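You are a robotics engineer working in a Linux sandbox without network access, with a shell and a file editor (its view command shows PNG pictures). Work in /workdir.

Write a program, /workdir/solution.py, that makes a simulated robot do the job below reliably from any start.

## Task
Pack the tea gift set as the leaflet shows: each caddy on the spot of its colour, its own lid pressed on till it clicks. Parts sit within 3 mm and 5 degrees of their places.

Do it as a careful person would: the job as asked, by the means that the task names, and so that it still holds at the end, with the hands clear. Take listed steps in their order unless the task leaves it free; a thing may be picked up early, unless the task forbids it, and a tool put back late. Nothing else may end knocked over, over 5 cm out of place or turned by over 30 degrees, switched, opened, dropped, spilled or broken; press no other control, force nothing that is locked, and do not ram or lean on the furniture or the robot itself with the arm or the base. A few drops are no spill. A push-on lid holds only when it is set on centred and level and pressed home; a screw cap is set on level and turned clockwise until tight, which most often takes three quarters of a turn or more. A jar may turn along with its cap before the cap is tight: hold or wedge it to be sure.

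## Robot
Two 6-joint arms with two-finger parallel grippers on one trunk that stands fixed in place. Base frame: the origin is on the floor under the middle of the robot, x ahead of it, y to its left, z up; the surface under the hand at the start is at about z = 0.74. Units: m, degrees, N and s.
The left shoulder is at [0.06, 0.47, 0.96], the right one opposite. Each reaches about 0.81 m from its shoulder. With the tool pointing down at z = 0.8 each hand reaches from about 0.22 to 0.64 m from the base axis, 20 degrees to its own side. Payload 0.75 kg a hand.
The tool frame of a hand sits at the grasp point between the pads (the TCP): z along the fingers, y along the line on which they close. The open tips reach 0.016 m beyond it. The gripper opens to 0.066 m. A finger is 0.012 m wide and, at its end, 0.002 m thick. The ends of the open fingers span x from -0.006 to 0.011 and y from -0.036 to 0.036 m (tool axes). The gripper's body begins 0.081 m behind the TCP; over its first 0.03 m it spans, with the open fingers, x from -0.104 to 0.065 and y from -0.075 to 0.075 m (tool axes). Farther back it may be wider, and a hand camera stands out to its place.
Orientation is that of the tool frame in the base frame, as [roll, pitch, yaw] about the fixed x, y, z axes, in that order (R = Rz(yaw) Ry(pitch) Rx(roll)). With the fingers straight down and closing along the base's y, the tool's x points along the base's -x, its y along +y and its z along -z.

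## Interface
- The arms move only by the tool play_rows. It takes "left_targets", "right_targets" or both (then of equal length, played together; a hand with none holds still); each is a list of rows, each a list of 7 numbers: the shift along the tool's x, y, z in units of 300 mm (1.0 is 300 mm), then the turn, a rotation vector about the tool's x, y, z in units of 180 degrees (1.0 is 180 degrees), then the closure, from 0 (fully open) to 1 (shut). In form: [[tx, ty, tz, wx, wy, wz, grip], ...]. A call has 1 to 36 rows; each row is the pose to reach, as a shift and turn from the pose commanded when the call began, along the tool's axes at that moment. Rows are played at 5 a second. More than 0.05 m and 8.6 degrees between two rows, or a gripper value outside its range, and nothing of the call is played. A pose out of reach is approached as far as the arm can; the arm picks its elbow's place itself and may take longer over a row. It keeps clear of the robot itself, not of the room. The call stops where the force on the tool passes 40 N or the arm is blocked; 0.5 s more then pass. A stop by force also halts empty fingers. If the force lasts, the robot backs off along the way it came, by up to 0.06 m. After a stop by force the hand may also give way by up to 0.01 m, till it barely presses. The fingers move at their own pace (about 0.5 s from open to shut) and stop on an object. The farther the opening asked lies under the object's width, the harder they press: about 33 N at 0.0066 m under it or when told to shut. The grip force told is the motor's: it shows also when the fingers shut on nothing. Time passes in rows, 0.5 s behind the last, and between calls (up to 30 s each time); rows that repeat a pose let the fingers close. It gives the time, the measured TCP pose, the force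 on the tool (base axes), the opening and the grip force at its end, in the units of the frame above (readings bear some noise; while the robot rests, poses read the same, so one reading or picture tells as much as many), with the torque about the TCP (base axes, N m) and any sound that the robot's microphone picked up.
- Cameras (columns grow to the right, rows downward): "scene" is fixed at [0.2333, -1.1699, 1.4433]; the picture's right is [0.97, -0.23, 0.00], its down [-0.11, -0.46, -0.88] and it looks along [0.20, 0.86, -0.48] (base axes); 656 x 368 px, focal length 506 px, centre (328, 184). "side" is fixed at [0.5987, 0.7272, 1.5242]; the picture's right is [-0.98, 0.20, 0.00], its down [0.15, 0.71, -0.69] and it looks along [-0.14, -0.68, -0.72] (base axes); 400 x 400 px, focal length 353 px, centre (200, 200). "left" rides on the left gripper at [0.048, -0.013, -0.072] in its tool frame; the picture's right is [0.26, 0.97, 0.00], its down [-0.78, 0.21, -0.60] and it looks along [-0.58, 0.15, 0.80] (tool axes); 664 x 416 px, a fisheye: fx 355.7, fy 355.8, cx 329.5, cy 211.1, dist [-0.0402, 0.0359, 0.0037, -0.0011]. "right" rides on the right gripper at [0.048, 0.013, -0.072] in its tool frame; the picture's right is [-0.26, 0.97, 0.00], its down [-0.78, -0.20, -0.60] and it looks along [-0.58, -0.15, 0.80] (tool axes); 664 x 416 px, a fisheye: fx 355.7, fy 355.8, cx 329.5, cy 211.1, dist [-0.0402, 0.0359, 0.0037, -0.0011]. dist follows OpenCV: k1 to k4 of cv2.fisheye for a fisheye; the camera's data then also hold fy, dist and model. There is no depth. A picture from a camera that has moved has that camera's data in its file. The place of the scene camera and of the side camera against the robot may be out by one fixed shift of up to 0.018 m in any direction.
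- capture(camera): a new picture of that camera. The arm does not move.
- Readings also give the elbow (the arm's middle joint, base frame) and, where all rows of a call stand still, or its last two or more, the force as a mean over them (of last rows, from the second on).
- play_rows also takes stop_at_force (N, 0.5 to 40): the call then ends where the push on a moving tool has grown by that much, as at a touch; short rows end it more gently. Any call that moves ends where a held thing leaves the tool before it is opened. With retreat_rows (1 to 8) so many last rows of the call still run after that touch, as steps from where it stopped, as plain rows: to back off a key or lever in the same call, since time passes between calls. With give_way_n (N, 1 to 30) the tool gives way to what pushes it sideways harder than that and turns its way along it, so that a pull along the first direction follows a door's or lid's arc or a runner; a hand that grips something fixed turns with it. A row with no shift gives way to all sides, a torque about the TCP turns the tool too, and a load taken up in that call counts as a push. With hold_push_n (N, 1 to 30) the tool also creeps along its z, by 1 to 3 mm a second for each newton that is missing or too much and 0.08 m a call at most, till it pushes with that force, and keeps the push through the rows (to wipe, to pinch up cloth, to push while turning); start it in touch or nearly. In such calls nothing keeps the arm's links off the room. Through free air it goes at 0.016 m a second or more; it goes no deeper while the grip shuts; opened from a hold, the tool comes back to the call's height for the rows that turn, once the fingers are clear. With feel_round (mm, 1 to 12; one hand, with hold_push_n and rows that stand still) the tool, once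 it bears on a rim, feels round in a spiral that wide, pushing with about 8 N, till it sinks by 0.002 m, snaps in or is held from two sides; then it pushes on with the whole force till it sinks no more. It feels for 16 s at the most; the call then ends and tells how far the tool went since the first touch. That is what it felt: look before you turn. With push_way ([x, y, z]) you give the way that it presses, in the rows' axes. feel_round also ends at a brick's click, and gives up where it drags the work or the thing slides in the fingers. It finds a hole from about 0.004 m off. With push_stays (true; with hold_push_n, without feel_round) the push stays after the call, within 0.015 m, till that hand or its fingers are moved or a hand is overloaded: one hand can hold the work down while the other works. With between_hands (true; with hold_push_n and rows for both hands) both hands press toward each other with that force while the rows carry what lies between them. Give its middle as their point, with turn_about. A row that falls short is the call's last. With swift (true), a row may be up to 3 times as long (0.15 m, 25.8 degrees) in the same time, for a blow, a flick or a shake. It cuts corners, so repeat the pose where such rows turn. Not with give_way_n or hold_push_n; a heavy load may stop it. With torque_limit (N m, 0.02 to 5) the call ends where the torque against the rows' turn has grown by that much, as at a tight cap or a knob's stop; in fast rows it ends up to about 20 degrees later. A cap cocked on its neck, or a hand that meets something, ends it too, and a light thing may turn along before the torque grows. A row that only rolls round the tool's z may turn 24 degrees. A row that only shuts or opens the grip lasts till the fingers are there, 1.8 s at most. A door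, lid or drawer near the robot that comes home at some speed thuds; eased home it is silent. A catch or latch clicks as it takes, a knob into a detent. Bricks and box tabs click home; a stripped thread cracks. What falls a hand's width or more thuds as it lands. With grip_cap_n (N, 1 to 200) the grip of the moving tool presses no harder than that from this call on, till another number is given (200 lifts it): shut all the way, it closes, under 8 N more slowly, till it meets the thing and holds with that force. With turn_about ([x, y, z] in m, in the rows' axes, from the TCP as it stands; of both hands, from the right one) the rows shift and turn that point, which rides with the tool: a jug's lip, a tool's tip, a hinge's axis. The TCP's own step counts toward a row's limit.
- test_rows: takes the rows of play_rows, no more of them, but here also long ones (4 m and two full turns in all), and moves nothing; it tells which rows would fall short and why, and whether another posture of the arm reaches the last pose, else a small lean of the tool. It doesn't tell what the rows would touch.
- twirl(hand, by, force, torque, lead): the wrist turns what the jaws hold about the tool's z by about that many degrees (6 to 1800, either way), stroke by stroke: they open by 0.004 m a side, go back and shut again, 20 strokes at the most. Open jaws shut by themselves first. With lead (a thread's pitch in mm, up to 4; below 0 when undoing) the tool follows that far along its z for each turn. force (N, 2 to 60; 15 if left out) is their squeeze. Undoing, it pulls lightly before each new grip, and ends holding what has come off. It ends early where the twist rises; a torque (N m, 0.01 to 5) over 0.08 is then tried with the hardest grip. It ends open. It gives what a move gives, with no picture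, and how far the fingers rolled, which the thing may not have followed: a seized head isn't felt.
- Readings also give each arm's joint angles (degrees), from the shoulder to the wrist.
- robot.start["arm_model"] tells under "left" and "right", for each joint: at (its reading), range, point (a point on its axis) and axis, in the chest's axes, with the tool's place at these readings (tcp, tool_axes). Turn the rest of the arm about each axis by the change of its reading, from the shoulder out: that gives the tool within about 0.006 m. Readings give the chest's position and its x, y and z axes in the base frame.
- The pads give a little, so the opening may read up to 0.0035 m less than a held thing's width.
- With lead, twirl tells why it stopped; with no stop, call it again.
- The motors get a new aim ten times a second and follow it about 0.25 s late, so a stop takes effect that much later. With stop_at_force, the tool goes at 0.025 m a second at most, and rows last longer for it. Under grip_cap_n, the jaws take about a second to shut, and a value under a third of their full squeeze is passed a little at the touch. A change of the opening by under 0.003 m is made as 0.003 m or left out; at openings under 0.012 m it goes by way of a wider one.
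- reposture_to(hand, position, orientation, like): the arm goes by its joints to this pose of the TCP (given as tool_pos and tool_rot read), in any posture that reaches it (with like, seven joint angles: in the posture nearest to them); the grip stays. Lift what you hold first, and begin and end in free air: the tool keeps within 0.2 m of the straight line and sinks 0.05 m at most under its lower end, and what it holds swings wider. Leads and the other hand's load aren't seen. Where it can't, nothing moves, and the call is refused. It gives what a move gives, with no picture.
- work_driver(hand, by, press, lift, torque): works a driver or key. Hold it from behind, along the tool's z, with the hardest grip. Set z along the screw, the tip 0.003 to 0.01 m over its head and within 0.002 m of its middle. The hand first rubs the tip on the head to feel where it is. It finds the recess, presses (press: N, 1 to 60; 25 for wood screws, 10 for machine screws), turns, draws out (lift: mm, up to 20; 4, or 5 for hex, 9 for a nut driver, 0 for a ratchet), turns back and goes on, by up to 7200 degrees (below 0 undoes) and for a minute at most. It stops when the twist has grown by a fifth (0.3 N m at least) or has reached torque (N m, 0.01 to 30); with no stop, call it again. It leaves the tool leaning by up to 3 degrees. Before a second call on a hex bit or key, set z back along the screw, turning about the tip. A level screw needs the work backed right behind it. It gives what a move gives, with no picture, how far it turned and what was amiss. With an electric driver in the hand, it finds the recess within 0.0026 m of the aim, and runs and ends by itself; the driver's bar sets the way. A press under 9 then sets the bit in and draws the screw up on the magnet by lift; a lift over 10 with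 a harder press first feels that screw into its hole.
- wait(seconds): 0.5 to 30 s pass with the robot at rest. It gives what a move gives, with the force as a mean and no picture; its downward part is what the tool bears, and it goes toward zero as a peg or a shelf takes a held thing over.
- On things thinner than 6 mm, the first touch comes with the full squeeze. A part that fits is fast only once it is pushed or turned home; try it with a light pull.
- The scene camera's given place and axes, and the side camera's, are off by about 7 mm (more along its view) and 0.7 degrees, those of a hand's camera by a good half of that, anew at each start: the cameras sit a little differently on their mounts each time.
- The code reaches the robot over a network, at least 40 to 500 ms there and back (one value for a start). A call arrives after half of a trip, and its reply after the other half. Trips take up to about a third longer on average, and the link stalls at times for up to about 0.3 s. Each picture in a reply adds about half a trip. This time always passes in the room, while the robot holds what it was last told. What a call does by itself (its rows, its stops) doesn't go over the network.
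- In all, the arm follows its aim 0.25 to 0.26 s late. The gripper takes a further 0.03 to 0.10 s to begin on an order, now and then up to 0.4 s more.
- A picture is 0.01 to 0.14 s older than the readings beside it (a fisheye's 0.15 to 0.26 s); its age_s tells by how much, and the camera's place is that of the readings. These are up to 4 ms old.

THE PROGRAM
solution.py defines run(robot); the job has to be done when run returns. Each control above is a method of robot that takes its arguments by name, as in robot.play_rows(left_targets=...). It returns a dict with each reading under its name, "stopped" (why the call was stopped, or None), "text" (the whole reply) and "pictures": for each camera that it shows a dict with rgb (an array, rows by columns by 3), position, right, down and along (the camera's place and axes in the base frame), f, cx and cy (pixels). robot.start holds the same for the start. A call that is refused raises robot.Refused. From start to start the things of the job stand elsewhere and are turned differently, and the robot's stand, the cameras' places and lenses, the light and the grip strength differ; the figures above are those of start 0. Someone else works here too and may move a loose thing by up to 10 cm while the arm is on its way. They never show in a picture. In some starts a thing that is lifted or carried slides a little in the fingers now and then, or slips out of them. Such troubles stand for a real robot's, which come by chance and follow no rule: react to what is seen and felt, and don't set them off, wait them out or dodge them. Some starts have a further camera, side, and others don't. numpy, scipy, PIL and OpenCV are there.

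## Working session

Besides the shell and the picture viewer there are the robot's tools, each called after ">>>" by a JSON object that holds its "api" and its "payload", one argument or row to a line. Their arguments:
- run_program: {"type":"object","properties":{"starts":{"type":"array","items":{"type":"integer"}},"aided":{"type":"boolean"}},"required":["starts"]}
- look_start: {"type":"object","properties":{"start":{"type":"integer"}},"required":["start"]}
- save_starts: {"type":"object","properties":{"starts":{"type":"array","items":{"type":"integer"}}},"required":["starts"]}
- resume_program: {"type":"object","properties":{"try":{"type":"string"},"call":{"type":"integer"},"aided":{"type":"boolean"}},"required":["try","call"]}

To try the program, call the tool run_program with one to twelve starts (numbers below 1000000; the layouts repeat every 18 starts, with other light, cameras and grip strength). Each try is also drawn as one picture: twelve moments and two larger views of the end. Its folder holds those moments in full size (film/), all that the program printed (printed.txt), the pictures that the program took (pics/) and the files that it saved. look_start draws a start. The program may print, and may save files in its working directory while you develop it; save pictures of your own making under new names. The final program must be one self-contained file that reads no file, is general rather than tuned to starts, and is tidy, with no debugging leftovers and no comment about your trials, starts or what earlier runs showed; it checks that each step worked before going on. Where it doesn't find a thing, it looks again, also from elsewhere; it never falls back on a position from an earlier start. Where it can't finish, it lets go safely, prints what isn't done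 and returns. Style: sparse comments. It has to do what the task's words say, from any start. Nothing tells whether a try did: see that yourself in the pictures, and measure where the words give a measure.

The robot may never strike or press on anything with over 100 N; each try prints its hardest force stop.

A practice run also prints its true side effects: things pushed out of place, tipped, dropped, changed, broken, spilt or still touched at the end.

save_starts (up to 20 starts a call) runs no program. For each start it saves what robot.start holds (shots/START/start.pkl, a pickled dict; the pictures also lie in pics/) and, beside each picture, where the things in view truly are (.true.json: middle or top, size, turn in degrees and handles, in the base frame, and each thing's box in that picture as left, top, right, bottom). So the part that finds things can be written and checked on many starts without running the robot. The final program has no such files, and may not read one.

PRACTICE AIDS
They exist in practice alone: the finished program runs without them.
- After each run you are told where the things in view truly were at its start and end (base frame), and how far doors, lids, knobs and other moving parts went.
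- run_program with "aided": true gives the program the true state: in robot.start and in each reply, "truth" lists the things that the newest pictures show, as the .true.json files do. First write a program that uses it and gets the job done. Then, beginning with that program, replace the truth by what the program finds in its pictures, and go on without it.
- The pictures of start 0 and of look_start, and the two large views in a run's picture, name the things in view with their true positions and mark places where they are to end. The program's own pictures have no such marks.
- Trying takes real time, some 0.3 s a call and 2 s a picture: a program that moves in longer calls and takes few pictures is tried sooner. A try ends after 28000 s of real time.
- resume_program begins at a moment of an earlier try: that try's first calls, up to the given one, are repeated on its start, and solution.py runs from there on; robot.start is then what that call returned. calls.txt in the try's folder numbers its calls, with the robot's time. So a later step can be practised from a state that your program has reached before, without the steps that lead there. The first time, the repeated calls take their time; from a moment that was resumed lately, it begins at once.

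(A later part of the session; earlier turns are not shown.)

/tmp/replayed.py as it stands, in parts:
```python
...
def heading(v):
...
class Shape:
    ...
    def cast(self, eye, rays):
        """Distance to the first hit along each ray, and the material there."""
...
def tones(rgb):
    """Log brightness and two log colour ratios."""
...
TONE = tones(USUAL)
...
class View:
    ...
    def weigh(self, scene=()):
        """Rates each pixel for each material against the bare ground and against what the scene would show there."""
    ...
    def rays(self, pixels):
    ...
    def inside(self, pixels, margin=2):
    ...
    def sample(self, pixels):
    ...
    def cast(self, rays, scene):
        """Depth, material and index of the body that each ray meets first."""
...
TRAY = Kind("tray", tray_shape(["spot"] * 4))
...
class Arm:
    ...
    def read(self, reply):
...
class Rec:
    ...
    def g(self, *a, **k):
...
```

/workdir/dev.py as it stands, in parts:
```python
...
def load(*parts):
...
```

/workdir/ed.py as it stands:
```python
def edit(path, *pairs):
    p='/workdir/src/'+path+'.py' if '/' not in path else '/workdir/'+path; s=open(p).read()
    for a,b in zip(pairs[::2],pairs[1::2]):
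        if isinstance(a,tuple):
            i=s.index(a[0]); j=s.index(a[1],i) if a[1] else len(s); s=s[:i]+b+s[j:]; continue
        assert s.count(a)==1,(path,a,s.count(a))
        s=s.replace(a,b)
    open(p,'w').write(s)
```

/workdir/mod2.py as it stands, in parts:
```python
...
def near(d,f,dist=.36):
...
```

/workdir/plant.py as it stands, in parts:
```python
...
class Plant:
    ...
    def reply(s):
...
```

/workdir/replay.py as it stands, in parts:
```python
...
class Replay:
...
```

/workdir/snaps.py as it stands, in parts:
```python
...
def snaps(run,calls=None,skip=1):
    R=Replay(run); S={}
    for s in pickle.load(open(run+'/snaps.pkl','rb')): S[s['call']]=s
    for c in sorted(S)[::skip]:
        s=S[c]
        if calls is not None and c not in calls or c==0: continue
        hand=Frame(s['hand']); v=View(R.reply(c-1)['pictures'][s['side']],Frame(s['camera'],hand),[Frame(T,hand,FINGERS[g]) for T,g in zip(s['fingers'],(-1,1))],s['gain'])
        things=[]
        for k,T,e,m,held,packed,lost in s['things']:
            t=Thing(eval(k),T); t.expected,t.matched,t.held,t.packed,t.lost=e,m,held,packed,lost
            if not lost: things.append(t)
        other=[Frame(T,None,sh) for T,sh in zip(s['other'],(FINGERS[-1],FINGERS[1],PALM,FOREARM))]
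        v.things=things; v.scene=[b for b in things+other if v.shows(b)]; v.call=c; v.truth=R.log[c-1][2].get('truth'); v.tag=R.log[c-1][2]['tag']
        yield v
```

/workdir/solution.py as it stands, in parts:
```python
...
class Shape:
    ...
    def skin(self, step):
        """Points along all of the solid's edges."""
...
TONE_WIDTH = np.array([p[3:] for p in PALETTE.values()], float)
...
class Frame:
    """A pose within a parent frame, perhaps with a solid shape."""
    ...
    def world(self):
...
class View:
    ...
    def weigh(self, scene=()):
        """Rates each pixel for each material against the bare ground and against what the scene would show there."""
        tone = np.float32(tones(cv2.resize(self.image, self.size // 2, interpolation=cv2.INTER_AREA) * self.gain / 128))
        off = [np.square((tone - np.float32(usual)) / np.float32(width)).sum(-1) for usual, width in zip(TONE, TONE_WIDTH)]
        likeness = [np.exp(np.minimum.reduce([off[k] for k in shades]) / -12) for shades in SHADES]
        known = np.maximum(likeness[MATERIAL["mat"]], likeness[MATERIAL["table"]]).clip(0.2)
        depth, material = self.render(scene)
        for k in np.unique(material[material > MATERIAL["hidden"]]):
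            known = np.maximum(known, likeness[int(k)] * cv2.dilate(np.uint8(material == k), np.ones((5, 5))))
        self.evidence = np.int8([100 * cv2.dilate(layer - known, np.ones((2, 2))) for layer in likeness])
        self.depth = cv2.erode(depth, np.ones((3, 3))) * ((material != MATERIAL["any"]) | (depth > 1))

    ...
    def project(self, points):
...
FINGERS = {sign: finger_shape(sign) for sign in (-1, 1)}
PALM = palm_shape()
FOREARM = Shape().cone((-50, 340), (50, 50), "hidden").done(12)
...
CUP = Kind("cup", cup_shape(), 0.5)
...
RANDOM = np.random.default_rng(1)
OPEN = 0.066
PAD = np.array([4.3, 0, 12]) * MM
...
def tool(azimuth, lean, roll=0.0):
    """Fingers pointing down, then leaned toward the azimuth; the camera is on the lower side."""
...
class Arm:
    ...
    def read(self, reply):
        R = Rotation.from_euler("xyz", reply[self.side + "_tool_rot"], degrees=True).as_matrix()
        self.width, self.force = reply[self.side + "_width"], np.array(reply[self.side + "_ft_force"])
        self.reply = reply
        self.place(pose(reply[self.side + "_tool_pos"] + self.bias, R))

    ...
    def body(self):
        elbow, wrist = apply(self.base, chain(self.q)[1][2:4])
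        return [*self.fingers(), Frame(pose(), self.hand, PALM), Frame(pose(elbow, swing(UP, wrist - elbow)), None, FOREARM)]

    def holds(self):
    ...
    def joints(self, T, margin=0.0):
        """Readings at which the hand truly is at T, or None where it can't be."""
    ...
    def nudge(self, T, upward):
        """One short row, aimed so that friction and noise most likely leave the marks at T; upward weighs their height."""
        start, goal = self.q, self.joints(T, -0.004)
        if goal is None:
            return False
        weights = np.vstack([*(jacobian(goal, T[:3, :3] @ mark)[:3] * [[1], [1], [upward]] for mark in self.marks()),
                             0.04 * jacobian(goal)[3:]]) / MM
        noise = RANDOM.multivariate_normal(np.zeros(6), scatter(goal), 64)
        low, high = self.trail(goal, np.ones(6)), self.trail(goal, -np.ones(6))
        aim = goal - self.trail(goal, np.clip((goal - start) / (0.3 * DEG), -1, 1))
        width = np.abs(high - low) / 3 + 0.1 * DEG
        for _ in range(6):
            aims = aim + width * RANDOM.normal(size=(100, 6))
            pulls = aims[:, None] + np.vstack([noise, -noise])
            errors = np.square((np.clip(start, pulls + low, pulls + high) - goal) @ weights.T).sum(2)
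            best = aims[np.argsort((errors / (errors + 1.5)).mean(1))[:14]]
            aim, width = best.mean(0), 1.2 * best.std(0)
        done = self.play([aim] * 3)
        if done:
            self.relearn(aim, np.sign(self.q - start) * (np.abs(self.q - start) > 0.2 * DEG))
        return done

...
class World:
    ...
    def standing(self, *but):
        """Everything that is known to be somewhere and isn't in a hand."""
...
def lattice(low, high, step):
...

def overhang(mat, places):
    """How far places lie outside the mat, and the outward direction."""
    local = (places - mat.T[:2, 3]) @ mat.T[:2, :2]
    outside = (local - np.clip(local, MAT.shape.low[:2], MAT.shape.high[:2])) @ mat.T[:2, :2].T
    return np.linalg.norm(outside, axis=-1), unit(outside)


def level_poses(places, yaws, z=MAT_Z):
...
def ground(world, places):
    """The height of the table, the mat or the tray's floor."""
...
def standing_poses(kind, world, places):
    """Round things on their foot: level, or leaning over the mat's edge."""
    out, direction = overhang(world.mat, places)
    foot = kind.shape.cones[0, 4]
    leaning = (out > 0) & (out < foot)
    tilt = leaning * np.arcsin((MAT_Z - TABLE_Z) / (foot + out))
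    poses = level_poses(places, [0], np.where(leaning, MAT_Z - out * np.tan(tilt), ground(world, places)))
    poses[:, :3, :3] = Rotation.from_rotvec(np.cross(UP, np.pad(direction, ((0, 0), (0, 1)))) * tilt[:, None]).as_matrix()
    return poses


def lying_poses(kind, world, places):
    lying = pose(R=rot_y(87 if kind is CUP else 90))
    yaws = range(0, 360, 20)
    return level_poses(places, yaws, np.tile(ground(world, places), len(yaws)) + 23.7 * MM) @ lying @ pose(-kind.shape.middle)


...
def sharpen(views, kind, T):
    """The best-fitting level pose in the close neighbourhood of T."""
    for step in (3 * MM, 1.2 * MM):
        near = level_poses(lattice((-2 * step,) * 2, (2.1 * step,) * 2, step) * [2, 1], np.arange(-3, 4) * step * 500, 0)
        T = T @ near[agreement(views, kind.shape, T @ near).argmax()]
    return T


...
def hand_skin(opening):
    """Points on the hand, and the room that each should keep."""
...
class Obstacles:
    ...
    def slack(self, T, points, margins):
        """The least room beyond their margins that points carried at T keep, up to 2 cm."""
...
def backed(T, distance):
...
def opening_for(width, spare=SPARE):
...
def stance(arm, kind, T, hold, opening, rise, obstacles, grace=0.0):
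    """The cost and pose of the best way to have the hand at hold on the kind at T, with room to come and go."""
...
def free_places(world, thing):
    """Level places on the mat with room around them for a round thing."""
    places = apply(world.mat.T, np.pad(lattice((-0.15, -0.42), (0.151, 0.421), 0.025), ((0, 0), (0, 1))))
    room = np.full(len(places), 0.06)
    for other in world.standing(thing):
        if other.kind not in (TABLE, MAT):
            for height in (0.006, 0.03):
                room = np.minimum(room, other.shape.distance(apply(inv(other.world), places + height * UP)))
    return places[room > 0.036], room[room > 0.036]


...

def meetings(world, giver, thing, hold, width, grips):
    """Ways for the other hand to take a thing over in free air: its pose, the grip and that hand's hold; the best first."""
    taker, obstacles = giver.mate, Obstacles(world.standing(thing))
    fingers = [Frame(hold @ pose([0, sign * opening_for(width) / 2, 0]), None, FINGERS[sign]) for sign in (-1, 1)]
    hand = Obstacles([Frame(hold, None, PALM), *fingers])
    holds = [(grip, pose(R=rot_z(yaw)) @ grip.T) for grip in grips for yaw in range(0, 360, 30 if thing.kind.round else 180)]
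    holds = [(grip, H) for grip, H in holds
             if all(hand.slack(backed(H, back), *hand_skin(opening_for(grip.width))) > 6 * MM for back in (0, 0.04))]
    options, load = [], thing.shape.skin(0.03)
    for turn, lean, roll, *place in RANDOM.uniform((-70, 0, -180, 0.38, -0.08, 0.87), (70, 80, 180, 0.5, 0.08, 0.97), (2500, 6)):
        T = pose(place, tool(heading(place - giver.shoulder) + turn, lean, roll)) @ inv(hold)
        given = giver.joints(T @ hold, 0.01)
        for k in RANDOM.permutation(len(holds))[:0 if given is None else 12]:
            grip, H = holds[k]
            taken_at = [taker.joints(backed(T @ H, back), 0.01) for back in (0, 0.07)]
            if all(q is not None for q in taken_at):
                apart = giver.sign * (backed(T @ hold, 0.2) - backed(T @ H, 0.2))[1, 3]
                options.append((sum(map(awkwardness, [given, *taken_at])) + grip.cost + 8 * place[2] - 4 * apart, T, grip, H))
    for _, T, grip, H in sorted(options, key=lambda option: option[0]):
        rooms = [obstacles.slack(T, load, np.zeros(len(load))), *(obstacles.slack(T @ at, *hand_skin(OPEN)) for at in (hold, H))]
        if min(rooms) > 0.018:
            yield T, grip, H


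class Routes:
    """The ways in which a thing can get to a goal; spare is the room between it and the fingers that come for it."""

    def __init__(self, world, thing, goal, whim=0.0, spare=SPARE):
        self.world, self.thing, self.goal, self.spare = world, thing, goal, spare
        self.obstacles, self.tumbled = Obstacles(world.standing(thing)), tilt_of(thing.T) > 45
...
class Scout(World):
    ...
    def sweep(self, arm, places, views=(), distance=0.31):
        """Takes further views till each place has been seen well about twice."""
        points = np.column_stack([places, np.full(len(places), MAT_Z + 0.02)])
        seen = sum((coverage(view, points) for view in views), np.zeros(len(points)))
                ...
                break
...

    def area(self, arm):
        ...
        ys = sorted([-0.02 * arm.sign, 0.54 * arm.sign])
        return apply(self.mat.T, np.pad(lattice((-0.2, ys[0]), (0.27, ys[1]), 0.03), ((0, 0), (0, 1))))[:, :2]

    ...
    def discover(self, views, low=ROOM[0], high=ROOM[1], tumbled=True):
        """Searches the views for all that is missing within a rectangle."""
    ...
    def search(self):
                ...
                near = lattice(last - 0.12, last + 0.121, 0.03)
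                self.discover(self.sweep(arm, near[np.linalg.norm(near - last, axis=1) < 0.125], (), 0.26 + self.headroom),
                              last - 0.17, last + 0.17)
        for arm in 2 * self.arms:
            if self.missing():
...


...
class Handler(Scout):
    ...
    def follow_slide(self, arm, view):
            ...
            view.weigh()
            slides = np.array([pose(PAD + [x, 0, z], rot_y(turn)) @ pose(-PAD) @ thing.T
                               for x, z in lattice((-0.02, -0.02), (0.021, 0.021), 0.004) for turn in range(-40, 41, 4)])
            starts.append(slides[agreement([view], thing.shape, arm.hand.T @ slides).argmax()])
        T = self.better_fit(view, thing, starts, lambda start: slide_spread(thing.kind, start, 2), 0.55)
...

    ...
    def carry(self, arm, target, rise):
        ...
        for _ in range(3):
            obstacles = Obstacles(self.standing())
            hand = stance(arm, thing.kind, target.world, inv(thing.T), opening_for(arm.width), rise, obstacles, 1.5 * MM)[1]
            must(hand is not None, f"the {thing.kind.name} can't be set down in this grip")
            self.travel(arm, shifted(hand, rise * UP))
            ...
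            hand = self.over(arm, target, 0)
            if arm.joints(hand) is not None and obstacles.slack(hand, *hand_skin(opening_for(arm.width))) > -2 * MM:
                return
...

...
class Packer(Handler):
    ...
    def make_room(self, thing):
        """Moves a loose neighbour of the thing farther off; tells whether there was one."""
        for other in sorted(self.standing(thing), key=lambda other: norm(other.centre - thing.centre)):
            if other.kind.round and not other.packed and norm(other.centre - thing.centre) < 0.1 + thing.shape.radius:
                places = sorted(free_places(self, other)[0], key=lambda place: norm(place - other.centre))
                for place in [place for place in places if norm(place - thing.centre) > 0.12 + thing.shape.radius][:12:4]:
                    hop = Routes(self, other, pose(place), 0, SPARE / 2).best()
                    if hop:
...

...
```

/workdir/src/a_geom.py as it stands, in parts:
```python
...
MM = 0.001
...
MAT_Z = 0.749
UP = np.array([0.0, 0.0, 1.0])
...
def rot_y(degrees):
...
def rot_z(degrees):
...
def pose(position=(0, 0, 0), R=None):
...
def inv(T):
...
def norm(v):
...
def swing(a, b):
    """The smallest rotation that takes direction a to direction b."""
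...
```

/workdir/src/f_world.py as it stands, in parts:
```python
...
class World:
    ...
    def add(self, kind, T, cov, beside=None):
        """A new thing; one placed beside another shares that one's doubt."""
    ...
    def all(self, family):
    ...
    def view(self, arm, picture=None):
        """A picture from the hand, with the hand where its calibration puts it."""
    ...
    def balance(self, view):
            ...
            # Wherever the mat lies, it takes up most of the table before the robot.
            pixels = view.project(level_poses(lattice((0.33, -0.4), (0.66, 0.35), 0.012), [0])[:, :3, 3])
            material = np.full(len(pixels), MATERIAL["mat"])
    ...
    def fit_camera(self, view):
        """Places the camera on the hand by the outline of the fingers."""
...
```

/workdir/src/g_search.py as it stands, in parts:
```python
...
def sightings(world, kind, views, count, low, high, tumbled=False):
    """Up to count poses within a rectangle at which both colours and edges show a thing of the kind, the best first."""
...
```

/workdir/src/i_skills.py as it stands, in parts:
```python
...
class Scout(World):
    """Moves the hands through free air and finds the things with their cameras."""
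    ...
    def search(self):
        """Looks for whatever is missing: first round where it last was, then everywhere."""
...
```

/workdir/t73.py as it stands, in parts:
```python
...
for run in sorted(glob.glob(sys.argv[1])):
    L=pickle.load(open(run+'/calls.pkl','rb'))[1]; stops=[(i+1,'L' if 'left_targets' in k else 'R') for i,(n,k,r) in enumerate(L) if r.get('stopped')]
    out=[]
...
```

```bash
cd /workdir && export OMP_NUM_THREADS=1 && cat > t76.py <<'E'
"""first balance and first tray sighting on all recorded runs"""
from snaps import *
class Fake:
    def __init__(s,start): s.start=start
done=set()
for run in sorted(glob.glob('runs/0[123]*_start*'))[::-1]:
    st=run.split('start')[1]
    if st in done or not os.path.exists(run+'/snaps.pkl') or not os.path.exists(run+'/calls.pkl'): continue
    R=Replay(run)
    if len(R.log)<30 or R.start.get('time',0)>0: continue
    done.add(st)
    S=pickle.load(open(run+'/snaps.pkl','rb'))
    w=Scout(Fake(R.start)); arm=w.arms[0]
    g0=[a.gain for a in w.arms]
    w.fit_camera(w.first_views[arm])
    i=next(i for i,l in enumerate(R.log) if l[0]=='capture')
    if 'left' not in R.log[i][2]['pictures']: continue
    arm.read(R.log[i-1][2])
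    v=w.view(arm,R.reply(i)['pictures']['left']); v.weigh()
    F=sightings(w,TRAY,[v],1,(0.35,-0.4),(0.8,0.35))
    fin=[np.median([s['gain'] for s in S if s['side']==sd][3:] or [np.ones(3)],0) for sd in('left','right')]
    def t(g,f): r=np.log(g/f); return f'{r.mean():5.2f} {r[0]-r[1]:5.2f} {r[2]-(r[0]+r[1])/2:5.2f}'
    print(run[5:],int(st)%18,'gain',fin[0].round(2),'| first L',t(g0[0],fin[0]),'R',t(g0[1],fin[1]),'| view',t(v.gain,fin[0]),F and ((F[0][:3,3]*1e3).round(),round(heading(F[0][:,0]))),flush=True)
E
timeout 570 python t76.py > /tmp/t76.txt 2>&1; wc -l /tmp/t76.txt; head -12 /tmp/t76.txt; echo; grep -F '[]' /tmp/t76.txt | head; python - <<'E'
import re,numpy as np
A=[]
for l in open('/tmp/t76.txt'):
    m=re.search(r'first L(.*)R(.*)\| view(.{18})',l)
    if m: A.append([float(x) for g in m.groups() for x in g.split()[:3]])
A=np.array(A); print(A.mean(0).round(2),A.std(0).round(2),np.abs(A).max(0),sep='\n')
E
```

```text
99 /tmp/t76.txt
031_start4193 17 gain [1.17 1.06 0.96] | first L  0.10 -0.09  0.14 R  0.06 -0.16  0.17 | view  0.02 -0.09  0.12 (array([594.,  30., 750.]), -1)
031_start4185 9 gain [1.44 1.17 1.08] | first L -0.15 -0.03  0.01 R  0.30 -0.10  0.12 | view -0.13 -0.08  0.09 (array([546.,  -8., 745.]), 0)
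031_start4179 3 gain [1.3  1.19 1.11] | first L  0.07 -0.06  0.07 R -0.10 -0.13  0.16 | view -0.08 -0.07  0.11 (array([594., -16., 749.]), -2)
031_start4177 1 gain [1.37 1.3  1.33] | first L -0.10 -0.07  0.05 R  0.14 -0.07  0.09 | view -0.08 -0.10  0.09 (array([526., -73., 747.]), 0)
031_start4158 0 gain [1.19 1.08 1.07] | first L  0.03 -0.04  0.04 R  0.09 -0.08  0.10 | view -0.03 -0.08  0.10 (array([535., -32., 753.]), -2)
031_start4075 7 gain [1.44 1.23 1.09] | first L  0.22 -0.27  0.64 R  0.27 -0.00 -0.01 | view  0.10 -0.05  0.07 (array([ 575., -119.,  744.]), -1)
031_start4066 16 gain [1.08 1.   1.01] | first L  0.11 -0.05  0.07 R  0.11 -0.09  0.11 | view -0.06 -0.07  0.09 (array([583., -17., 745.]), 2)
031_start4048 16 gain [1.22 1.14 1.12] | first L -0.01 -0.05  0.05 R  0.21 -0.09  0.12 | view -0.03 -0.06  0.08 (array([584., -16., 745.]), 2)
031_start4039 7 gain [1.55 1.31 1.19] | first L -0.29 -0.17  0.18 R -0.00 -0.09  0.08 | view -0.08 -0.05  0.05 (array([ 581., -118.,  741.]), -2)
031_start4034 2 gain [1.48 1.35 1.3 ] | first L -0.12 -0.04  0.03 R  0.16 -0.12  0.11 | view -0.01 -0.13  0.08 (array([536., -18., 747.]), 0)
030_start3004 16 gain [1.38 1.28 1.34] | first L  0.02 -0.05  0.03 R  0.10 -0.10  0.09 | view  0.07 -0.07  0.09 (array([584., -17., 745.]), 2)
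030_start2036 2 gain [1.41 1.28 1.27] | first L  0.02 -0.05  0.06 R  0.21 -0.11  0.10 | view  0.01 -0.11  0.10 (array([537., -18., 747.]), 0)

026_start1046 2 gain [1.35 1.27 1.3 ] | first L -0.15 -0.08  0.04 R  0.20 -0.12  0.09 | view -0.04 -0.10  0.08 []
[-0.01 -0.06  0.06  0.12 -0.1   0.11  0.   -0.08  0.09]
[0.09 0.04 0.08 0.08 0.03 0.04 0.08 0.02 0.02]
[0.34 0.3  0.64 0.33 0.16 0.23 0.22 0.13 0.15]
```

```bash
cd /workdir && export OMP_NUM_THREADS=1 && python - <<'E'
import cv2,glob,numpy as np
fs=['runs/031_start4075/pics/000_left.png','runs/031_start4075/pics/000_right.png','runs/026_start1046/pics/000_left.png',sorted(f for f in glob.glob('runs/026_start1046/pics/*.png') if '/000' not in f)[0]]
ims=[cv2.imread(f) for f in fs]
cv2.imwrite('v/r.png',np.vstack([np.hstack(ims[:2]),np.hstack(ims[2:4])]))
E
sort -k5 /tmp/t76.txt | cut -c1-60 | awk '{print $4,$5,$6,$7}' | tr -d '[]' | python -c "
import sys,numpy as np
A=np.array([[float(x) for x in l.split()[:3]] for l in sys.stdin]); L=np.log(A)
T=np.c_[L.mean(1),L[:,0]-L[:,1],L[:,2]-(L[:,0]+L[:,1])/2]; print(T.mean(0),T.std(0),T.min(0),T.max(0))"
```

```text
[ 0.19875867  0.08481651 -0.05382968] [0.09276164 0.04460219 0.06172192] [-0.01417726 -0.05218575 -0.26836275] [0.44853714 0.29152085 0.09959534]
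```

View /workdir/v/r.png

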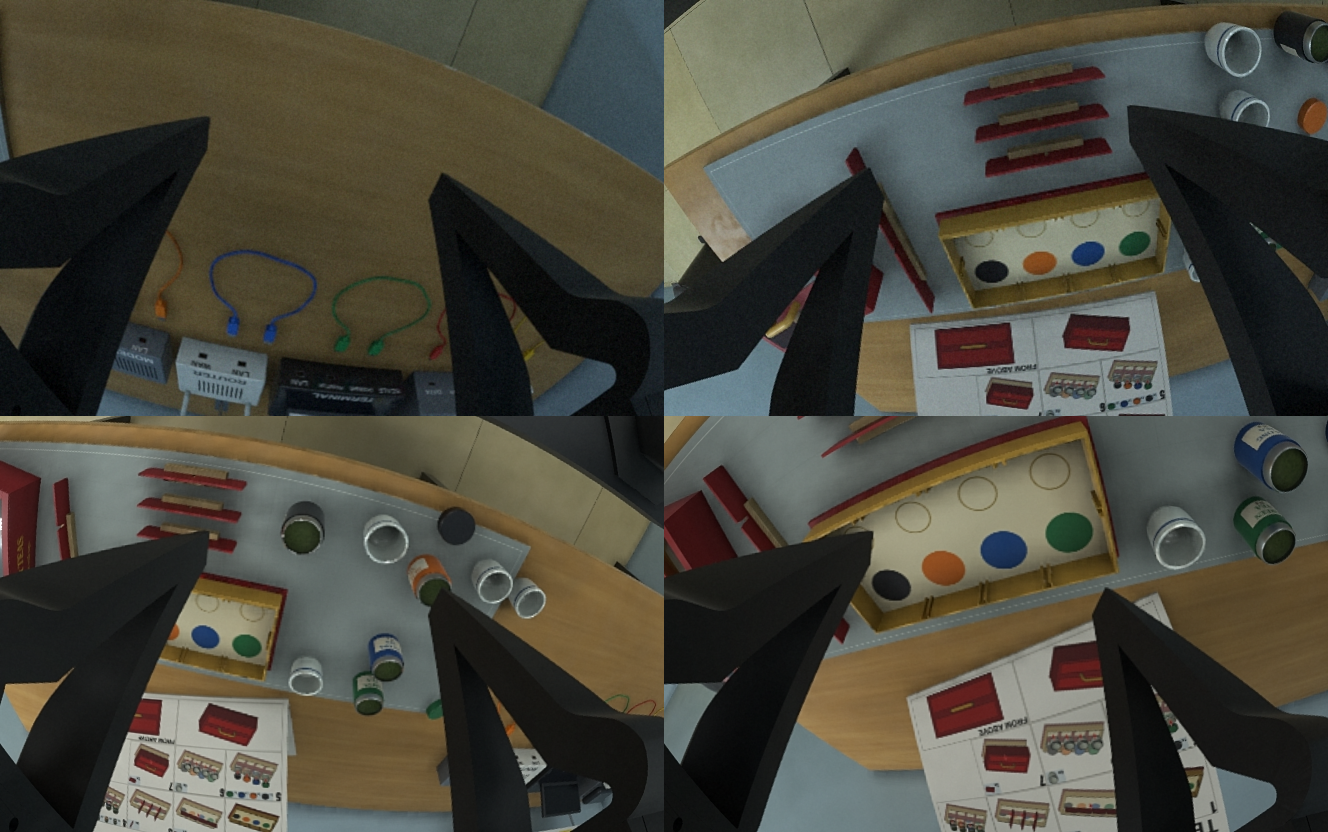

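```bash
cd /workdir && export OMP_NUM_THREADS=1 && cat > /tmp/e.py <<'E'
from ed import edit
edit('f_world',
'''            plain = view.inside(pixels) & (view.cast(view.rays(pixels), [])[2] < 0)
''','''            plain = view.inside(pixels) & (view.cast(view.rays(pixels), [])[2] < 0)
            plain &= np.all(np.abs(tones(view.sample(pixels)) - TONE[material]) < [0.8, 0.25, 0.32], 1)
''')
edit('e_arm','None, 0.0, np.ones(3), ""','None, 0.0, np.array([1.25, 1.2, 1.2]), ""')
E
python /tmp/e.py; timeout 570 python t76.py > /tmp/t76.txt 2>&1; wc -l /tmp/t76.txt; head -7 /tmp/t76.txt; echo; grep -F '[]' /tmp/t76.txt | head; python - <<'E'
import re,numpy as np
A=[]
for l in open('/tmp/t76.txt'):
    m=re.search(r'first L(.*)R(.*)\| view(.{18})',l)
    if m: A.append([float(x) for g in m.groups() for x in g.split()[:3]])
A=np.array(A); print(A.mean(0).round(2),A.std(0).round(2),np.abs(A).max(0),sep='\n')
E
```

```text
99 /tmp/t76.txt
031_start4193 17 gain [1.17 1.06 0.96] | first L  0.02 -0.02  0.02 R -0.06 -0.02  0.02 | view -0.07 -0.03  0.05 (array([594.,  30., 750.]), -1)
031_start4185 9 gain [1.44 1.17 1.08] | first L -0.21 -0.00  0.01 R  0.19 -0.01  0.03 | view -0.24 -0.03  0.04 (array([546.,  -8., 745.]), 0)
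031_start4179 3 gain [1.3  1.19 1.11] | first L  0.02 -0.02  0.02 R -0.17 -0.04  0.07 | view -0.15 -0.01  0.04 (array([594., -16., 749.]), -2)
031_start4177 1 gain [1.37 1.3  1.33] | first L -0.16 -0.01  0.01 R  0.04 -0.01  0.03 | view -0.15 -0.01  0.02 (array([526., -73., 748.]), 0)
031_start4158 0 gain [1.19 1.08 1.07] | first L -0.01 -0.01  0.02 R  0.01 -0.03  0.02 | view -0.12 -0.04  0.06 (array([535., -32., 752.]), -2)
031_start4075 7 gain [1.44 1.23 1.09] | first L -0.02 -0.11  0.18 R  0.12  0.12 -0.09 | view  0.01  0.01  0.04 (array([ 580., -119.,  742.]), -1)
031_start4066 16 gain [1.08 1.   1.01] | first L  0.07 -0.01  0.03 R  0.05 -0.01  0.01 | view -0.12 -0.02  0.04 (array([583., -17., 745.]), 2)

[-0.07 -0.01  0.02  0.02 -0.02  0.03 -0.08 -0.02  0.04]
[0.08 0.02 0.03 0.07 0.02 0.02 0.08 0.01 0.01]
[0.35 0.13 0.18 0.25 0.12 0.09 0.3  0.04 0.08]
```

```bash
cd /workdir && export OMP_NUM_THREADS=1 && cat mk.sh mkall.sh; ./mkall.sh && wc solution.py && cat src/a_geom.py src/b_shape.py
```

```text
#!/bin/bash
# usage: mk.sh parts... (names in src/ or paths) -> solution.py
cd /workdir; : > solution.py
for p in "$@"; do if [ -f src/$p.py ]; then cat src/$p.py >> solution.py; else cat $p >> solution.py; fi; done
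python -c "import ast;ast.parse(open('/workdir/solution.py').read())" && wc -l solution.py
#!/bin/bash
cd /workdir; ./mk.sh a_geom p0_palette b_shape c_vision d_models e_arm f_world g_search h_plan i_skills k_hands j_job "$@"
2447 solution.py
  2447  14991 122402 solution.py
"""Packs the tea gift set: dividers, caddies, lids, cups, cover."""
import collections
import contextlib
import copy
import itertools
import math

import cv2
import numpy as np
from scipy.spatial.transform import Rotation

MM = 0.001
DEG = math.pi / 180
TABLE_Z = 0.740
MAT_Z = 0.749
UP = np.array([0.0, 0.0, 1.0])


# ---------------------------------------------------------------- geometry

def rot(vector):
    return cv2.Rodrigues(np.array(vector, float))[0]


def rot_x(degrees):
    return rot([degrees * DEG, 0, 0])


def rot_y(degrees):
    return rot([0, degrees * DEG, 0])


def rot_z(degrees):
    return rot([0, 0, degrees * DEG])


def rotvec(R):
    return Rotation.from_matrix(R).as_rotvec()


def pose(position=(0, 0, 0), R=None):
    T = np.eye(4)
    T[:3, 3] = position
    if R is not None:
        T[:3, :3] = R
    return T


def inv(T):
    return pose(-T[:3, :3].T @ T[:3, 3], T[:3, :3].T)


def apply(T, points):
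    return np.asarray(points, float) @ T[:3, :3].T + T[:3, 3]


def shifted(T, shift):
    return pose(T[:3, 3] + shift, T[:3, :3])


def nudged(T, step):
    """T after a shift and a turn about its own origin, both in the parent's axes."""
    return pose(T[:3, 3] + step[:3], rot(step[3:]) @ T[:3, :3])


def gap(A, B):
    """The step that nudges B onto A."""
    return np.concatenate([A[:3, 3] - B[:3, 3], rotvec(A[:3, :3] @ B[:3, :3].T)])


def unit(v):
    v = np.asarray(v, float)
    return v / np.maximum(np.linalg.norm(v, axis=-1, keepdims=True), 1e-12)


def norm(v):
    return float(np.linalg.norm(v))


def angle(a, b):
    return math.acos(np.clip(unit(a) @ unit(b), -1, 1)) / DEG


def heading(v):
    return math.atan2(v[1], v[0]) / DEG


def swing(a, b):
    """The smallest rotation that takes direction a to direction b."""
    axis = np.cross(a, b)
    if norm(axis) < 1e-9:
        axis = np.cross(a, [0.6, 0.8, 0.1])
    return rot(unit(axis) * angle(a, b) * DEG)


def spread(x, y, z, roll, pitch, yaw):
    """A pose covariance from deviations in millimetres and degrees."""
    return np.diag(np.square([x * MM, y * MM, z * MM, roll * DEG, pitch * DEG, yaw * DEG]))


def carrying(lever):
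    """Turns a small step of a body into that of a point which it carries at the lever's end."""
    return np.block([[np.eye(3), np.cross(np.eye(3), lever).T], [np.zeros((3, 3)), np.eye(3)]])

# ---------------------------------------------------------------- solid models

DIRECTIONS = np.array([rot_z(137.5 * k) @ [math.sqrt(1 - z * z), 0, z]
                       for k, z in enumerate(np.linspace(-0.99, 0.99, 100), 1)])


class Shape:
    """A union of convex prisms and upright cone sections, given in millimetres."""

    def __init__(self):
        self.prisms, self.cones, self.lines, self.circles = [], [], [], []

    def prism(self, near, far, material, cap=None, edges=True):
        """A solid between two matching polygons; cap is the far face's material."""
        near, far = np.array(near, float) * MM, np.array(far, float) * MM
        inside = np.vstack([near, far]).mean(0)
        count = len(near)
        faces = [near, far] + [np.array([near[i - 1], near[i], far[i], far[i - 1]]) for i in range(count)]
        planes = []
        for k, face in enumerate(faces):
            normal = unit(np.cross(face, np.roll(face, -1, 0)).sum(0))
            normal *= np.sign(normal @ (face.mean(0) - inside))
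            planes.append([*normal, normal @ face.mean(0), MATERIAL[cap if k == 1 and cap else material]])
        self.prisms.append((np.array(planes), np.vstack([near, far])))
        if edges:
            for i in range(count):
                self.lines += [(near[i - 1], near[i]), (far[i - 1], far[i]), (near[i], far[i])]
        return self

    def box(self, xs, ys, zs, material, top=None, edges=True):
        outline = [(xs[0], ys[0]), (xs[1], ys[0]), (xs[1], ys[1]), (xs[0], ys[1])]
        return self.prism([(*p, zs[0]) for p in outline], [(*p, zs[1]) for p in outline], material, top, edges)

    def cone(self, zs, radii, material, top=None, bottom=None, at=(0, 0), rims=(0, 1)):
        self.cones.append([*np.multiply([*at, *zs, *radii], MM),
                           *(MATERIAL[m or material] for m in (material, top, bottom))])
        self.circles += [np.multiply([*at, zs[k], radii[k]], MM) for k in rims]
        return self

    def done(self, step):
        width = max([len(p) for p, _ in self.prisms], default=0)
        self.planes = np.array([np.resize(p, (width, 5)) for p, _ in self.prisms])
        self.cones = np.array(self.cones).reshape(-1, 9)
        self.step = step * MM
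        points, tangents = [np.zeros((0, 3))], [np.zeros((0, 3))]
        for a, b in self.lines:
            count = int(norm(b - a) / self.step + 0.3)
            points.append(a + np.outer((np.arange(count) + 0.5) / max(count, 1), b - a))
            tangents.append(np.tile(unit(b - a), (count, 1)))
        for x, y, z, radius in self.circles:
            turn = np.linspace(0, 2 * np.pi, 48, endpoint=False)
            points.append(np.column_stack([x + radius * np.cos(turn), y + radius * np.sin(turn), z + 0 * turn]))
            tangents.append(np.column_stack([-np.sin(turn), np.cos(turn), 0 * turn]))
        self.points, self.tangents = np.vstack(points), np.vstack(tangents)
        corners = [c for _, c in self.prisms]
        for x, y, z0, z1, r0, r1, *_ in self.cones:
            corners.append([[x - max(r0, r1), y - max(r0, r1), z0], [x + max(r0, r1), y + max(r0, r1), z1]])
        corners = np.vstack(corners)
        self.low, self.high = corners.min(0), corners.max(0)
        self.middle, self.radius = (self.low + self.high) / 2, norm(self.high - self.low) / 2
        self.looks = {}
        return self

    def distance(self, points):
        """A lower bound of each point's distance from the solid."""
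        nearest = np.full(len(points), np.inf)
        if len(self.planes):
            nearest = (self.planes[..., :3] @ points.T - self.planes[..., 3:4]).max(1).min(0)
        if len(self.cones):
            x, y, z0, z1, r0, r1 = self.cones.T[:6, :, None]
            px, py, pz = points.T
            radial = np.hypot(px - x, py - y) - r0 - (r1 - r0) * np.clip((pz - z0) / (z1 - z0), 0, 1)
            nearest = np.minimum(nearest, np.maximum(radial, np.maximum(z0 - pz, pz - z1)).min(0))
        return nearest

    def skin(self, step):
        """Points along all of the solid's edges."""
        turn = np.linspace(0, 2 * np.pi, 20, endpoint=False)
        points = [np.column_stack([x + r * np.cos(turn), y + r * np.sin(turn), z + 0 * turn])
                  for x, y, z0, z1, r0, r1, *_ in self.cones for z, r in ((z0, r0), (z1, r1))]
        for _, corners in self.prisms:
            near, far = np.split(corners, 2)
            for a, b in zip([*near, *far, *near], [*np.roll(near, 1, 0), *np.roll(far, 1, 0), *far]):
                points.append(np.linspace(a, b, math.ceil(norm(b - a) / step) + 1))
        points = np.vstack(points)
        return points[np.unique(np.round(points / min(step / 2, 2 * MM)), axis=0, return_index=True)[1]]

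    def look(self, k):
        """Surface points seen from direction k, small areas favoured; their materials; how much of the solid shows."""
        if k not in self.looks:
            grid = np.stack(np.meshgrid(*[np.linspace(-1, 1, 70)] * 2, [0]), -1).reshape(-1, 3)
            eye = self.middle + 0.35 * DIRECTIONS[k]
            rays = unit(self.middle + self.radius * grid @ swing(UP, DIRECTIONS[k]).T - eye)
            depth, material = self.cast(eye, rays)
            hit = np.flatnonzero(np.isfinite(depth) & (material > MATERIAL["hidden"]))
            hit = hit[np.argsort(material[hit], kind="stable")]
            area = len(hit) / len(grid) * (2 * self.radius) ** 2 / np.sort(self.high - self.low)[1:].prod()
            share = np.cumsum(np.bincount(material[hit])[material[hit]] ** -0.5)
            hit = hit[np.searchsorted(share, (np.arange(48) + 0.5) / 48 * share[-1])]
            self.looks[k] = eye + depth[hit, None] * rays[hit], material[hit], area
        return self.looks[k]

    def outline(self, eye):
        """Edge samples with tangents, including the cones' silhouettes as seen from eye."""
        points, tangents = [self.points], [self.tangents]
        for x, y, z0, z1, r0, r1, *_ in self.cones:
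            count = int((z1 - z0) / self.step + 0.5)
            reach = math.hypot(eye[0] - x, eye[1] - y)
            radius = r0 + (r1 - r0) * (eye[2] - z0) / (z1 - z0)
            if count == 0 or reach <= abs(radius):
                continue
            for sign in (-1, 1):
                turn = math.atan2(eye[1] - y, eye[0] - x) + sign * math.acos(radius / reach)
                a, b = (np.array([x + r * math.cos(turn), y + r * math.sin(turn), z]) for r, z in ((r0, z0), (r1, z1)))
                points.append(a + np.outer((np.arange(count) + 0.5) / count, b - a))
                tangents.append(np.tile(unit(b - a), (count, 1)))
        return np.vstack(points), np.vstack(tangents)

    def cast(self, eye, rays):
        """Distance to the first hit along each ray, and the material there."""
        depth, material = np.full(len(rays), np.inf), np.zeros(len(rays), int)
        rays = np.where(np.abs(rays) < 1e-9, 1e-9, rays)
        a, b = (self.low - eye) / rays, (self.high - eye) / rays
        near = np.flatnonzero(np.maximum(np.minimum(a, b).max(1), 0) <= np.maximum(a, b).min(1))
        if len(near) == 0:
            return depth, material
        rays, hits, kinds = rays[near], [], []
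        with np.errstate(divide="ignore", invalid="ignore"):
            if len(self.planes):
                slope = np.einsum("mkj,nj->kmn", self.planes[..., :3], rays, optimize=True)
                reach = (self.planes[..., 3] - self.planes[..., :3] @ eye).T[..., None] / slope
                enter = np.where(slope < 0, reach, -np.inf)
                first, leave = enter.max(0), np.where(slope > 0, reach, np.inf).min(0)
                hits.append(np.where((first <= leave) & (first > 0), first, np.inf))
                kinds.append(np.take_along_axis(self.planes[..., 4], enter.argmax(0), 1))
            if len(self.cones):
                x, y, z0, z1, r0, r1, side, top, bottom = self.cones.T[..., None]
                ex, ey, slope = eye[0] - x, eye[1] - y, (r1 - r0) / (z1 - z0)
                radius = r0 + slope * (eye[2] - z0)
                dx, dy, dz = rays.T
                qa = dx * dx + dy * dy - (slope * dz) ** 2
                qb = ex * dx + ey * dy - radius * slope * dz
                t = (-qb - np.sqrt(qb * qb - qa * (ex * ex + ey * ey - radius * radius))) / qa
                z = eye[2] + t * dz
                hits.append(np.where((t > 0) & (z >= z0) & (z <= z1), t, np.inf))
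                kinds.append(side + 0 * dz)
                for level, radius, kind in ((z1, r1, top), (z0, r0, bottom)):
                    t = (level - eye[2]) / dz
                    hits.append(np.where((t > 0) & (np.hypot(ex + t * dx, ey + t * dy) <= radius), t, np.inf))
                    kinds.append(kind + 0 * dz)
        hits, kinds = np.vstack(hits), np.vstack(kinds)
        first, each = hits.argmin(0), np.arange(len(near))
        depth[near], material[near] = hits[first, each], kinds[first, each]
        return depth, material
```

```bash
cd /workdir && cat > t77.py <<'E'
"""unused names, attributes and parameters in solution.py"""
import ast,re,collections
src=open('solution.py').read(); T=ast.parse(src)
loads=collections.Counter(n.id for n in ast.walk(T) if isinstance(n,ast.Name) and isinstance(n.ctx,ast.Load))
attrs=collections.Counter(n.attr for n in ast.walk(T) if isinstance(n,ast.Attribute) and isinstance(n.ctx,ast.Load))
for n in T.body:
    if isinstance(n,(ast.FunctionDef,ast.ClassDef)) and not loads[n.name]: print('unused',n.name)
    if isinstance(n,ast.Assign):
        for t in ast.walk(n.targets[0]):
            if isinstance(t,ast.Name) and not loads[t.id]: print('unused const',t.id)
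    if isinstance(n,(ast.Import,ast.ImportFrom)):
        for a in n.names:
            if not loads[a.asname or a.name]: print('unused import',a.name)
    if isinstance(n,ast.ClassDef):
        for m in n.body:
            if isinstance(m,ast.FunctionDef) and not attrs[m.name] and not m.name.startswith('__'): print('unused method',n.name,m.name)
for n in ast.walk(T):
    if isinstance(n,ast.Attribute) and isinstance(n.ctx,ast.Store) and not attrs[n.attr]: print('unused attr',n.attr,n.lineno)
    if isinstance(n,ast.FunctionDef):
        L={x.id for x in ast.walk(n) if isinstance(x,ast.Name) and isinstance(x.ctx,ast.Load)}
        for a in n.args.args:
            if a.arg not in L and a.arg!='self': print('unused arg',n.name,a.arg)
        for x in ast.walk(n):
            if isinstance(x,ast.Name) and isinstance(x.ctx,ast.Store) and x.id not in L and x.id!='_': print('unused local',n.name,x.id)
L=src.split('\n'); print('lines',len(L),'>120:',sum(len(l)>120 for l in L),'max',max(map(len,L)))
for i,l in enumerate(L,1):
    if len(l)>120: print(i,len(l),l.strip()[:70])
E
python t77.py; grep -n "#" solution.py | grep -v -- "-----" | cut -c1-170
```

```text
unused run
unused attr force 757
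lines 2448 >120: 15 max 129
350 123 off = [np.square((tone - np.float32(usual)) / np.float32(width)).sum(-
777 125 return [*self.fingers(), Frame(pose(), self.hand, PALM), Frame(pose(el
900 123 """One short row, aimed so that friction and noise most likely leave t
1189 122 poses[:, :3, :3] = Rotation.from_rotvec(np.cross(UP, np.pad(direction,
1196 126 return level_poses(places, yaws, np.tile(ground(world, places), len(ya
1266 121 near = level_poses(lattice((-2 * step,) * 2, (2.1 * step,) * 2, step) 
1606 124 """Ways for the other hand to take a thing over in free air: its pose,
1610 125 holds = [(grip, pose(R=rot_z(yaw)) @ grip.T) for grip in grips for yaw
1614 129 for turn, lean, roll, *place in RANDOM.uniform((-70, 0, -180, 0.38, -0
1622 126 options.append((sum(map(awkwardness, [given, *taken_at])) + grip.cost 
1624 129 rooms = [obstacles.slack(T, load, np.zeros(len(load))), *(obstacles.sl
1934 123 self.discover(self.sweep(arm, near[np.linalg.norm(near - last, axis=1)
2083 121 for x, z in lattice((-0.02, -0.02), (0.021, 0.021), 0.004) for turn in
2101 124 hand = stance(arm, thing.kind, target.world, inv(thing.T), opening_for
2368 122 for place in [place for place in places if norm(place - thing.centre) 
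106:# Usual colour of each surface, and how far its three tones may stray.
453:        # What lies behind a body may be in deep shade, so long as it differs from the body.
837:                # A stop resets the commanded poses of both arms.
1052:            # Wherever the mat lies, it takes up most of the table before the robot.
1101:        # A divider is edge-on to the camera of the hand that holds it.
1294:        # The tray is sought before the camera's tilt and height are known.
1396:        # What has rolled against a wall can only be taken by its ends.
1542:    # A load may slide and hang lower than it is thought to, so it goes high and comes down steeply where it can.
1561:# One pick and place; onward lists the grips in which the other hand is to take the thing over.
2131:        # Rubbing at the end far from the fingers, a divider would swing in them and wedge.
2332:        # Once there are caddies round them, the dividers are mostly hidden, and they lock one another.
2415:            # The place farthest from both shoulders is hardest to reach past its neighbours, so it comes first.
```

```bash
cd /workdir && export OMP_NUM_THREADS=1 && cat > /tmp/e.py <<'E'
from ed import edit
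edit('c_vision','''        off = [np.square((tone - np.float32(usual)) / np.float32(width)).sum(-1) for usual, width in zip(TONE, TONE_WIDTH)]
''','''        off = [np.square((tone - usual) / width).sum(-1) for usual, width in np.float32([*zip(TONE, TONE_WIDTH)])]
''')
edit('e_arm','''        return [*self.fingers(), Frame(pose(), self.hand, PALM), Frame(pose(elbow, swing(UP, wrist - elbow)), None, FOREARM)]
''','''        forearm = Frame(pose(elbow, swing(UP, wrist - elbow)), None, FOREARM)
        return [*self.fingers(), Frame(pose(), self.hand, PALM), forearm]
''',
'''        self.width, self.force = reply[self.side + "_width"], np.array(reply[self.side + "_ft_force"])
        self.reply = reply
''','''        self.reply, self.width = reply, reply[self.side + "_width"]
''',
'''"""One short row, aimed so that friction and noise most likely leave the marks at T; upward weighs their height."""''',
'''"""One short row, aimed so that friction most likely leaves the marks at T; upward weighs their height."""''')
edit('g_search','''    poses[:, :3, :3] = Rotation.from_rotvec(np.cross(UP, np.pad(direction, ((0, 0), (0, 1)))) * tilt[:, None]).as_matrix()
''','''    poses[:, :3, :3] = Rotation.from_rotvec(np.cross(UP, spatial(direction)) * tilt[:, None]).as_matrix()
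''',
'''def overhang(mat, places):''','''def spatial(places, z=0.0):
    return np.column_stack([places, np.full(len(places), z)])


def overhang(mat, places):''',
'''    lying = pose(R=rot_y(87 if kind is CUP else 90))
    yaws = range(0, 360, 20)
    return level_poses(places, yaws, np.tile(ground(world, places), len(yaws)) + 23.7 * MM) @ lying @ pose(-kind.shape.middle)
''','''    lying = pose(R=rot_y(87 if kind is CUP else 90)) @ pose(-kind.shape.middle)
    yaws = range(0, 360, 20)
    return level_poses(places, yaws, np.tile(ground(world, places), len(yaws)) + 23.7 * MM) @ lying
''',
'''        near = level_poses(lattice((-2 * step,) * 2, (2.1 * step,) * 2, step) * [2, 1], np.arange(-3, 4) * step * 500, 0)
''','''        near = level_poses(lattice((-2, -2), (3, 3), 1) * [2 * step, step], np.arange(-3, 4) * step * 500, 0)
''')
edit('f_world','''view.project(level_poses(lattice((0.33, -0.4), (0.66, 0.35), 0.012), [0])[:, :3, 3])''','''view.project(spatial(lattice((0.33, -0.4), (0.66, 0.35), 0.012), MAT_Z))''')
edit('h_plan','''np.pad(lattice((-0.15, -0.42), (0.151, 0.421), 0.025), ((0, 0), (0, 1)))''','''spatial(lattice((-0.15, -0.42), (0.151, 0.421), 0.025))''',
('def meetings(','class Routes:'),
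'''def meetings(world, giver, thing, hold, width, grips):
    """Ways for the other hand to take a thing over in free air: its pose, the grip and the hold; the best first."""
    taker, obstacles = giver.mate, Obstacles(world.standing(thing))
    fingers = [Frame(hold @ pose([0, sign * opening_for(width) / 2, 0]), None, FINGERS[sign]) for sign in (-1, 1)]
    hand, yaws = Obstacles([Frame(hold, None, PALM), *fingers]), range(0, 360, 30 if thing.kind.round else 180)
    holds = [(grip, pose(R=rot_z(yaw)) @ grip.T) for grip in grips for yaw in yaws]
    holds = [(grip, H) for grip, H in holds
             if all(hand.slack(backed(H, back), *hand_skin(opening_for(grip.width))) > 6 * MM for back in (0, 0.04))]
    options, load = [], thing.shape.skin(0.03)
    low, high = (-70, 0, -180, 0.38, -0.08, 0.87), (70, 80, 180, 0.5, 0.08, 0.97)
    for turn, lean, roll, *place in RANDOM.uniform(low, high, (2500, 6)):
        T = pose(place, tool(heading(place - giver.shoulder) + turn, lean, roll)) @ inv(hold)
        given = giver.joints(T @ hold, 0.01)
        for k in RANDOM.permutation(len(holds))[:0 if given is None else 12]:
            grip, H = holds[k]
            taken_at = [taker.joints(backed(T @ H, back), 0.01) for back in (0, 0.07)]
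            if all(q is not None for q in taken_at):
                apart = giver.sign * (backed(T @ hold, 0.2) - backed(T @ H, 0.2))[1, 3]
                cost = sum(map(awkwardness, [given, *taken_at])) + grip.cost + 8 * place[2] - 4 * apart
                options.append((cost, T, grip, H))
    for _, T, grip, H in sorted(options, key=lambda option: option[0]):
        rooms = [obstacles.slack(T @ at, *hand_skin(OPEN)) for at in (hold, H)]
        if min(*rooms, obstacles.slack(T, load, np.zeros(len(load)))) > 0.018:
            yield T, grip, H


''')
edit('i_skills','''np.pad(lattice((-0.2, ys[0]), (0.27, ys[1]), 0.03), ((0, 0), (0, 1)))''','''spatial(lattice((-0.2, ys[0]), (0.27, ys[1]), 0.03))''',
'''np.column_stack([places, np.full(len(places), MAT_Z + 0.02)])''','''spatial(places, MAT_Z + 0.02)''',
'''                self.discover(self.sweep(arm, near[np.linalg.norm(near - last, axis=1) < 0.125], (), 0.26 + self.headroom),
                              last - 0.17, last + 0.17)
''','''                near = near[np.linalg.norm(near - last, axis=1) < 0.125]
                self.discover(self.sweep(arm, near, (), 0.26 + self.headroom), last - 0.17, last + 0.17)
''')
edit('k_hands','''            slides = np.array([pose(PAD + [x, 0, z], rot_y(turn)) @ pose(-PAD) @ thing.T
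                               for x, z in lattice((-0.02, -0.02), (0.021, 0.021), 0.004) for turn in range(-40, 41, 4)])
''','''            shifts = lattice((-0.02, -0.02), (0.021, 0.021), 0.004)
            slides = np.array([pose(PAD + [x, 0, z], rot_y(turn)) @ pose(-PAD) @ thing.T
                               for x, z in shifts for turn in range(-40, 41, 4)])
''',
'''            obstacles = Obstacles(self.standing())
            hand = stance(arm, thing.kind, target.world, inv(thing.T), opening_for(arm.width), rise, obstacles, 1.5 * MM)[1]
''','''            obstacles, opening = Obstacles(self.standing()), opening_for(arm.width)
            hand = stance(arm, thing.kind, target.world, inv(thing.T), opening, rise, obstacles, 1.5 * MM)[1]
''',
'''obstacles.slack(hand, *hand_skin(opening_for(arm.width))) > -2 * MM''','''obstacles.slack(hand, *hand_skin(opening)) > -2 * MM''')
edit('j_job','''        for other in sorted(self.standing(thing), key=lambda other: norm(other.centre - thing.centre)):
            if other.kind.round and not other.packed and norm(other.centre - thing.centre) < 0.1 + thing.shape.radius:
                places = sorted(free_places(self, other)[0], key=lambda place: norm(place - other.centre))
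                for place in [place for place in places if norm(place - thing.centre) > 0.12 + thing.shape.radius][:12:4]:
''','''        around = 0.1 + thing.shape.radius
        for other in sorted(self.standing(thing), key=lambda other: norm(other.centre - thing.centre)):
            if other.kind.round and not other.packed and norm(other.centre - thing.centre) < around:
                places = sorted(free_places(self, other)[0], key=lambda place: norm(place - other.centre))
                for place in [place for place in places if norm(place - thing.centre) > around + 0.02][:12:4]:
''')
E
python /tmp/e.py; cat ed.py; for f in src/[a-kp]*.py; do python - "$f" <<'E'
import sys,re
f=sys.argv[1]; s=open(f).read()
if not f.endswith('a_geom.py'):
    s='\n\n'+s.lstrip('\n')
s=s.rstrip('\n')+'\n'
open(f,'w').write(s)
E
done; ./mkall.sh; python t77.py; grep -n "class Routes" -B6 solution.py | head -20; grep -n "\.force" exp/*.py | head -3
```

```text
def edit(path, *pairs):
    p='/workdir/src/'+path+'.py' if '/' not in path else '/workdir/'+path; s=open(p).read()
    for a,b in zip(pairs[::2],pairs[1::2]):
        if isinstance(a,tuple):
            i=s.index(a[0]); j=s.index(a[1],i) if a[1] else len(s); s=s[:i]+b+s[j:]; continue
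        assert s.count(a)==1,(path,a,s.count(a))
        s=s.replace(a,b)
    open(p,'w').write(s)
2460 solution.py
unused run
lines 2461 >120: 0 max 120
1634-    for _, T, grip, H in sorted(options, key=lambda option: option[0]):
1635-        rooms = [obstacles.slack(T @ at, *hand_skin(OPEN)) for at in (hold, H)]
1636-        if min(*rooms, obstacles.slack(T, load, np.zeros(len(load)))) > 0.018:
1637-            yield T, grip, H
1638-
1639-
1640:class Routes:
exp/e4.py:20:            T=shifted(T,[0,0,-0.005]); a.move(T,free=False); g=gap(a.hand.T,T); print('down',T[2,3].round(3),(Z.T@g[:3]*1e3).round(1),(g[3:]/DEG).round(1),(Z.T@a.force).round(1))
exp/e4.py:33:            T=shifted(T,[0,-0.008,0]); a.move(T,free=False); g=gap(a.hand.T,T); print('side',(g[:3]*1e3).round(1),a.force)
exp/e5.py:25:        T=shifted(T,[0,0,-0.006]); a.move(T,free=False); g=gap(a.hand.T,T); print('down',T[2,3].round(3),(Z.T@g[:3]*1e3).round(1),(g[3:]/DEG).round(1),(Z.T@a.force).round(1))
```

```bash
cd /workdir && ./mkall.sh exp/log.py && cp -r src bak/src_l
```

```text
2559 solution.py
```

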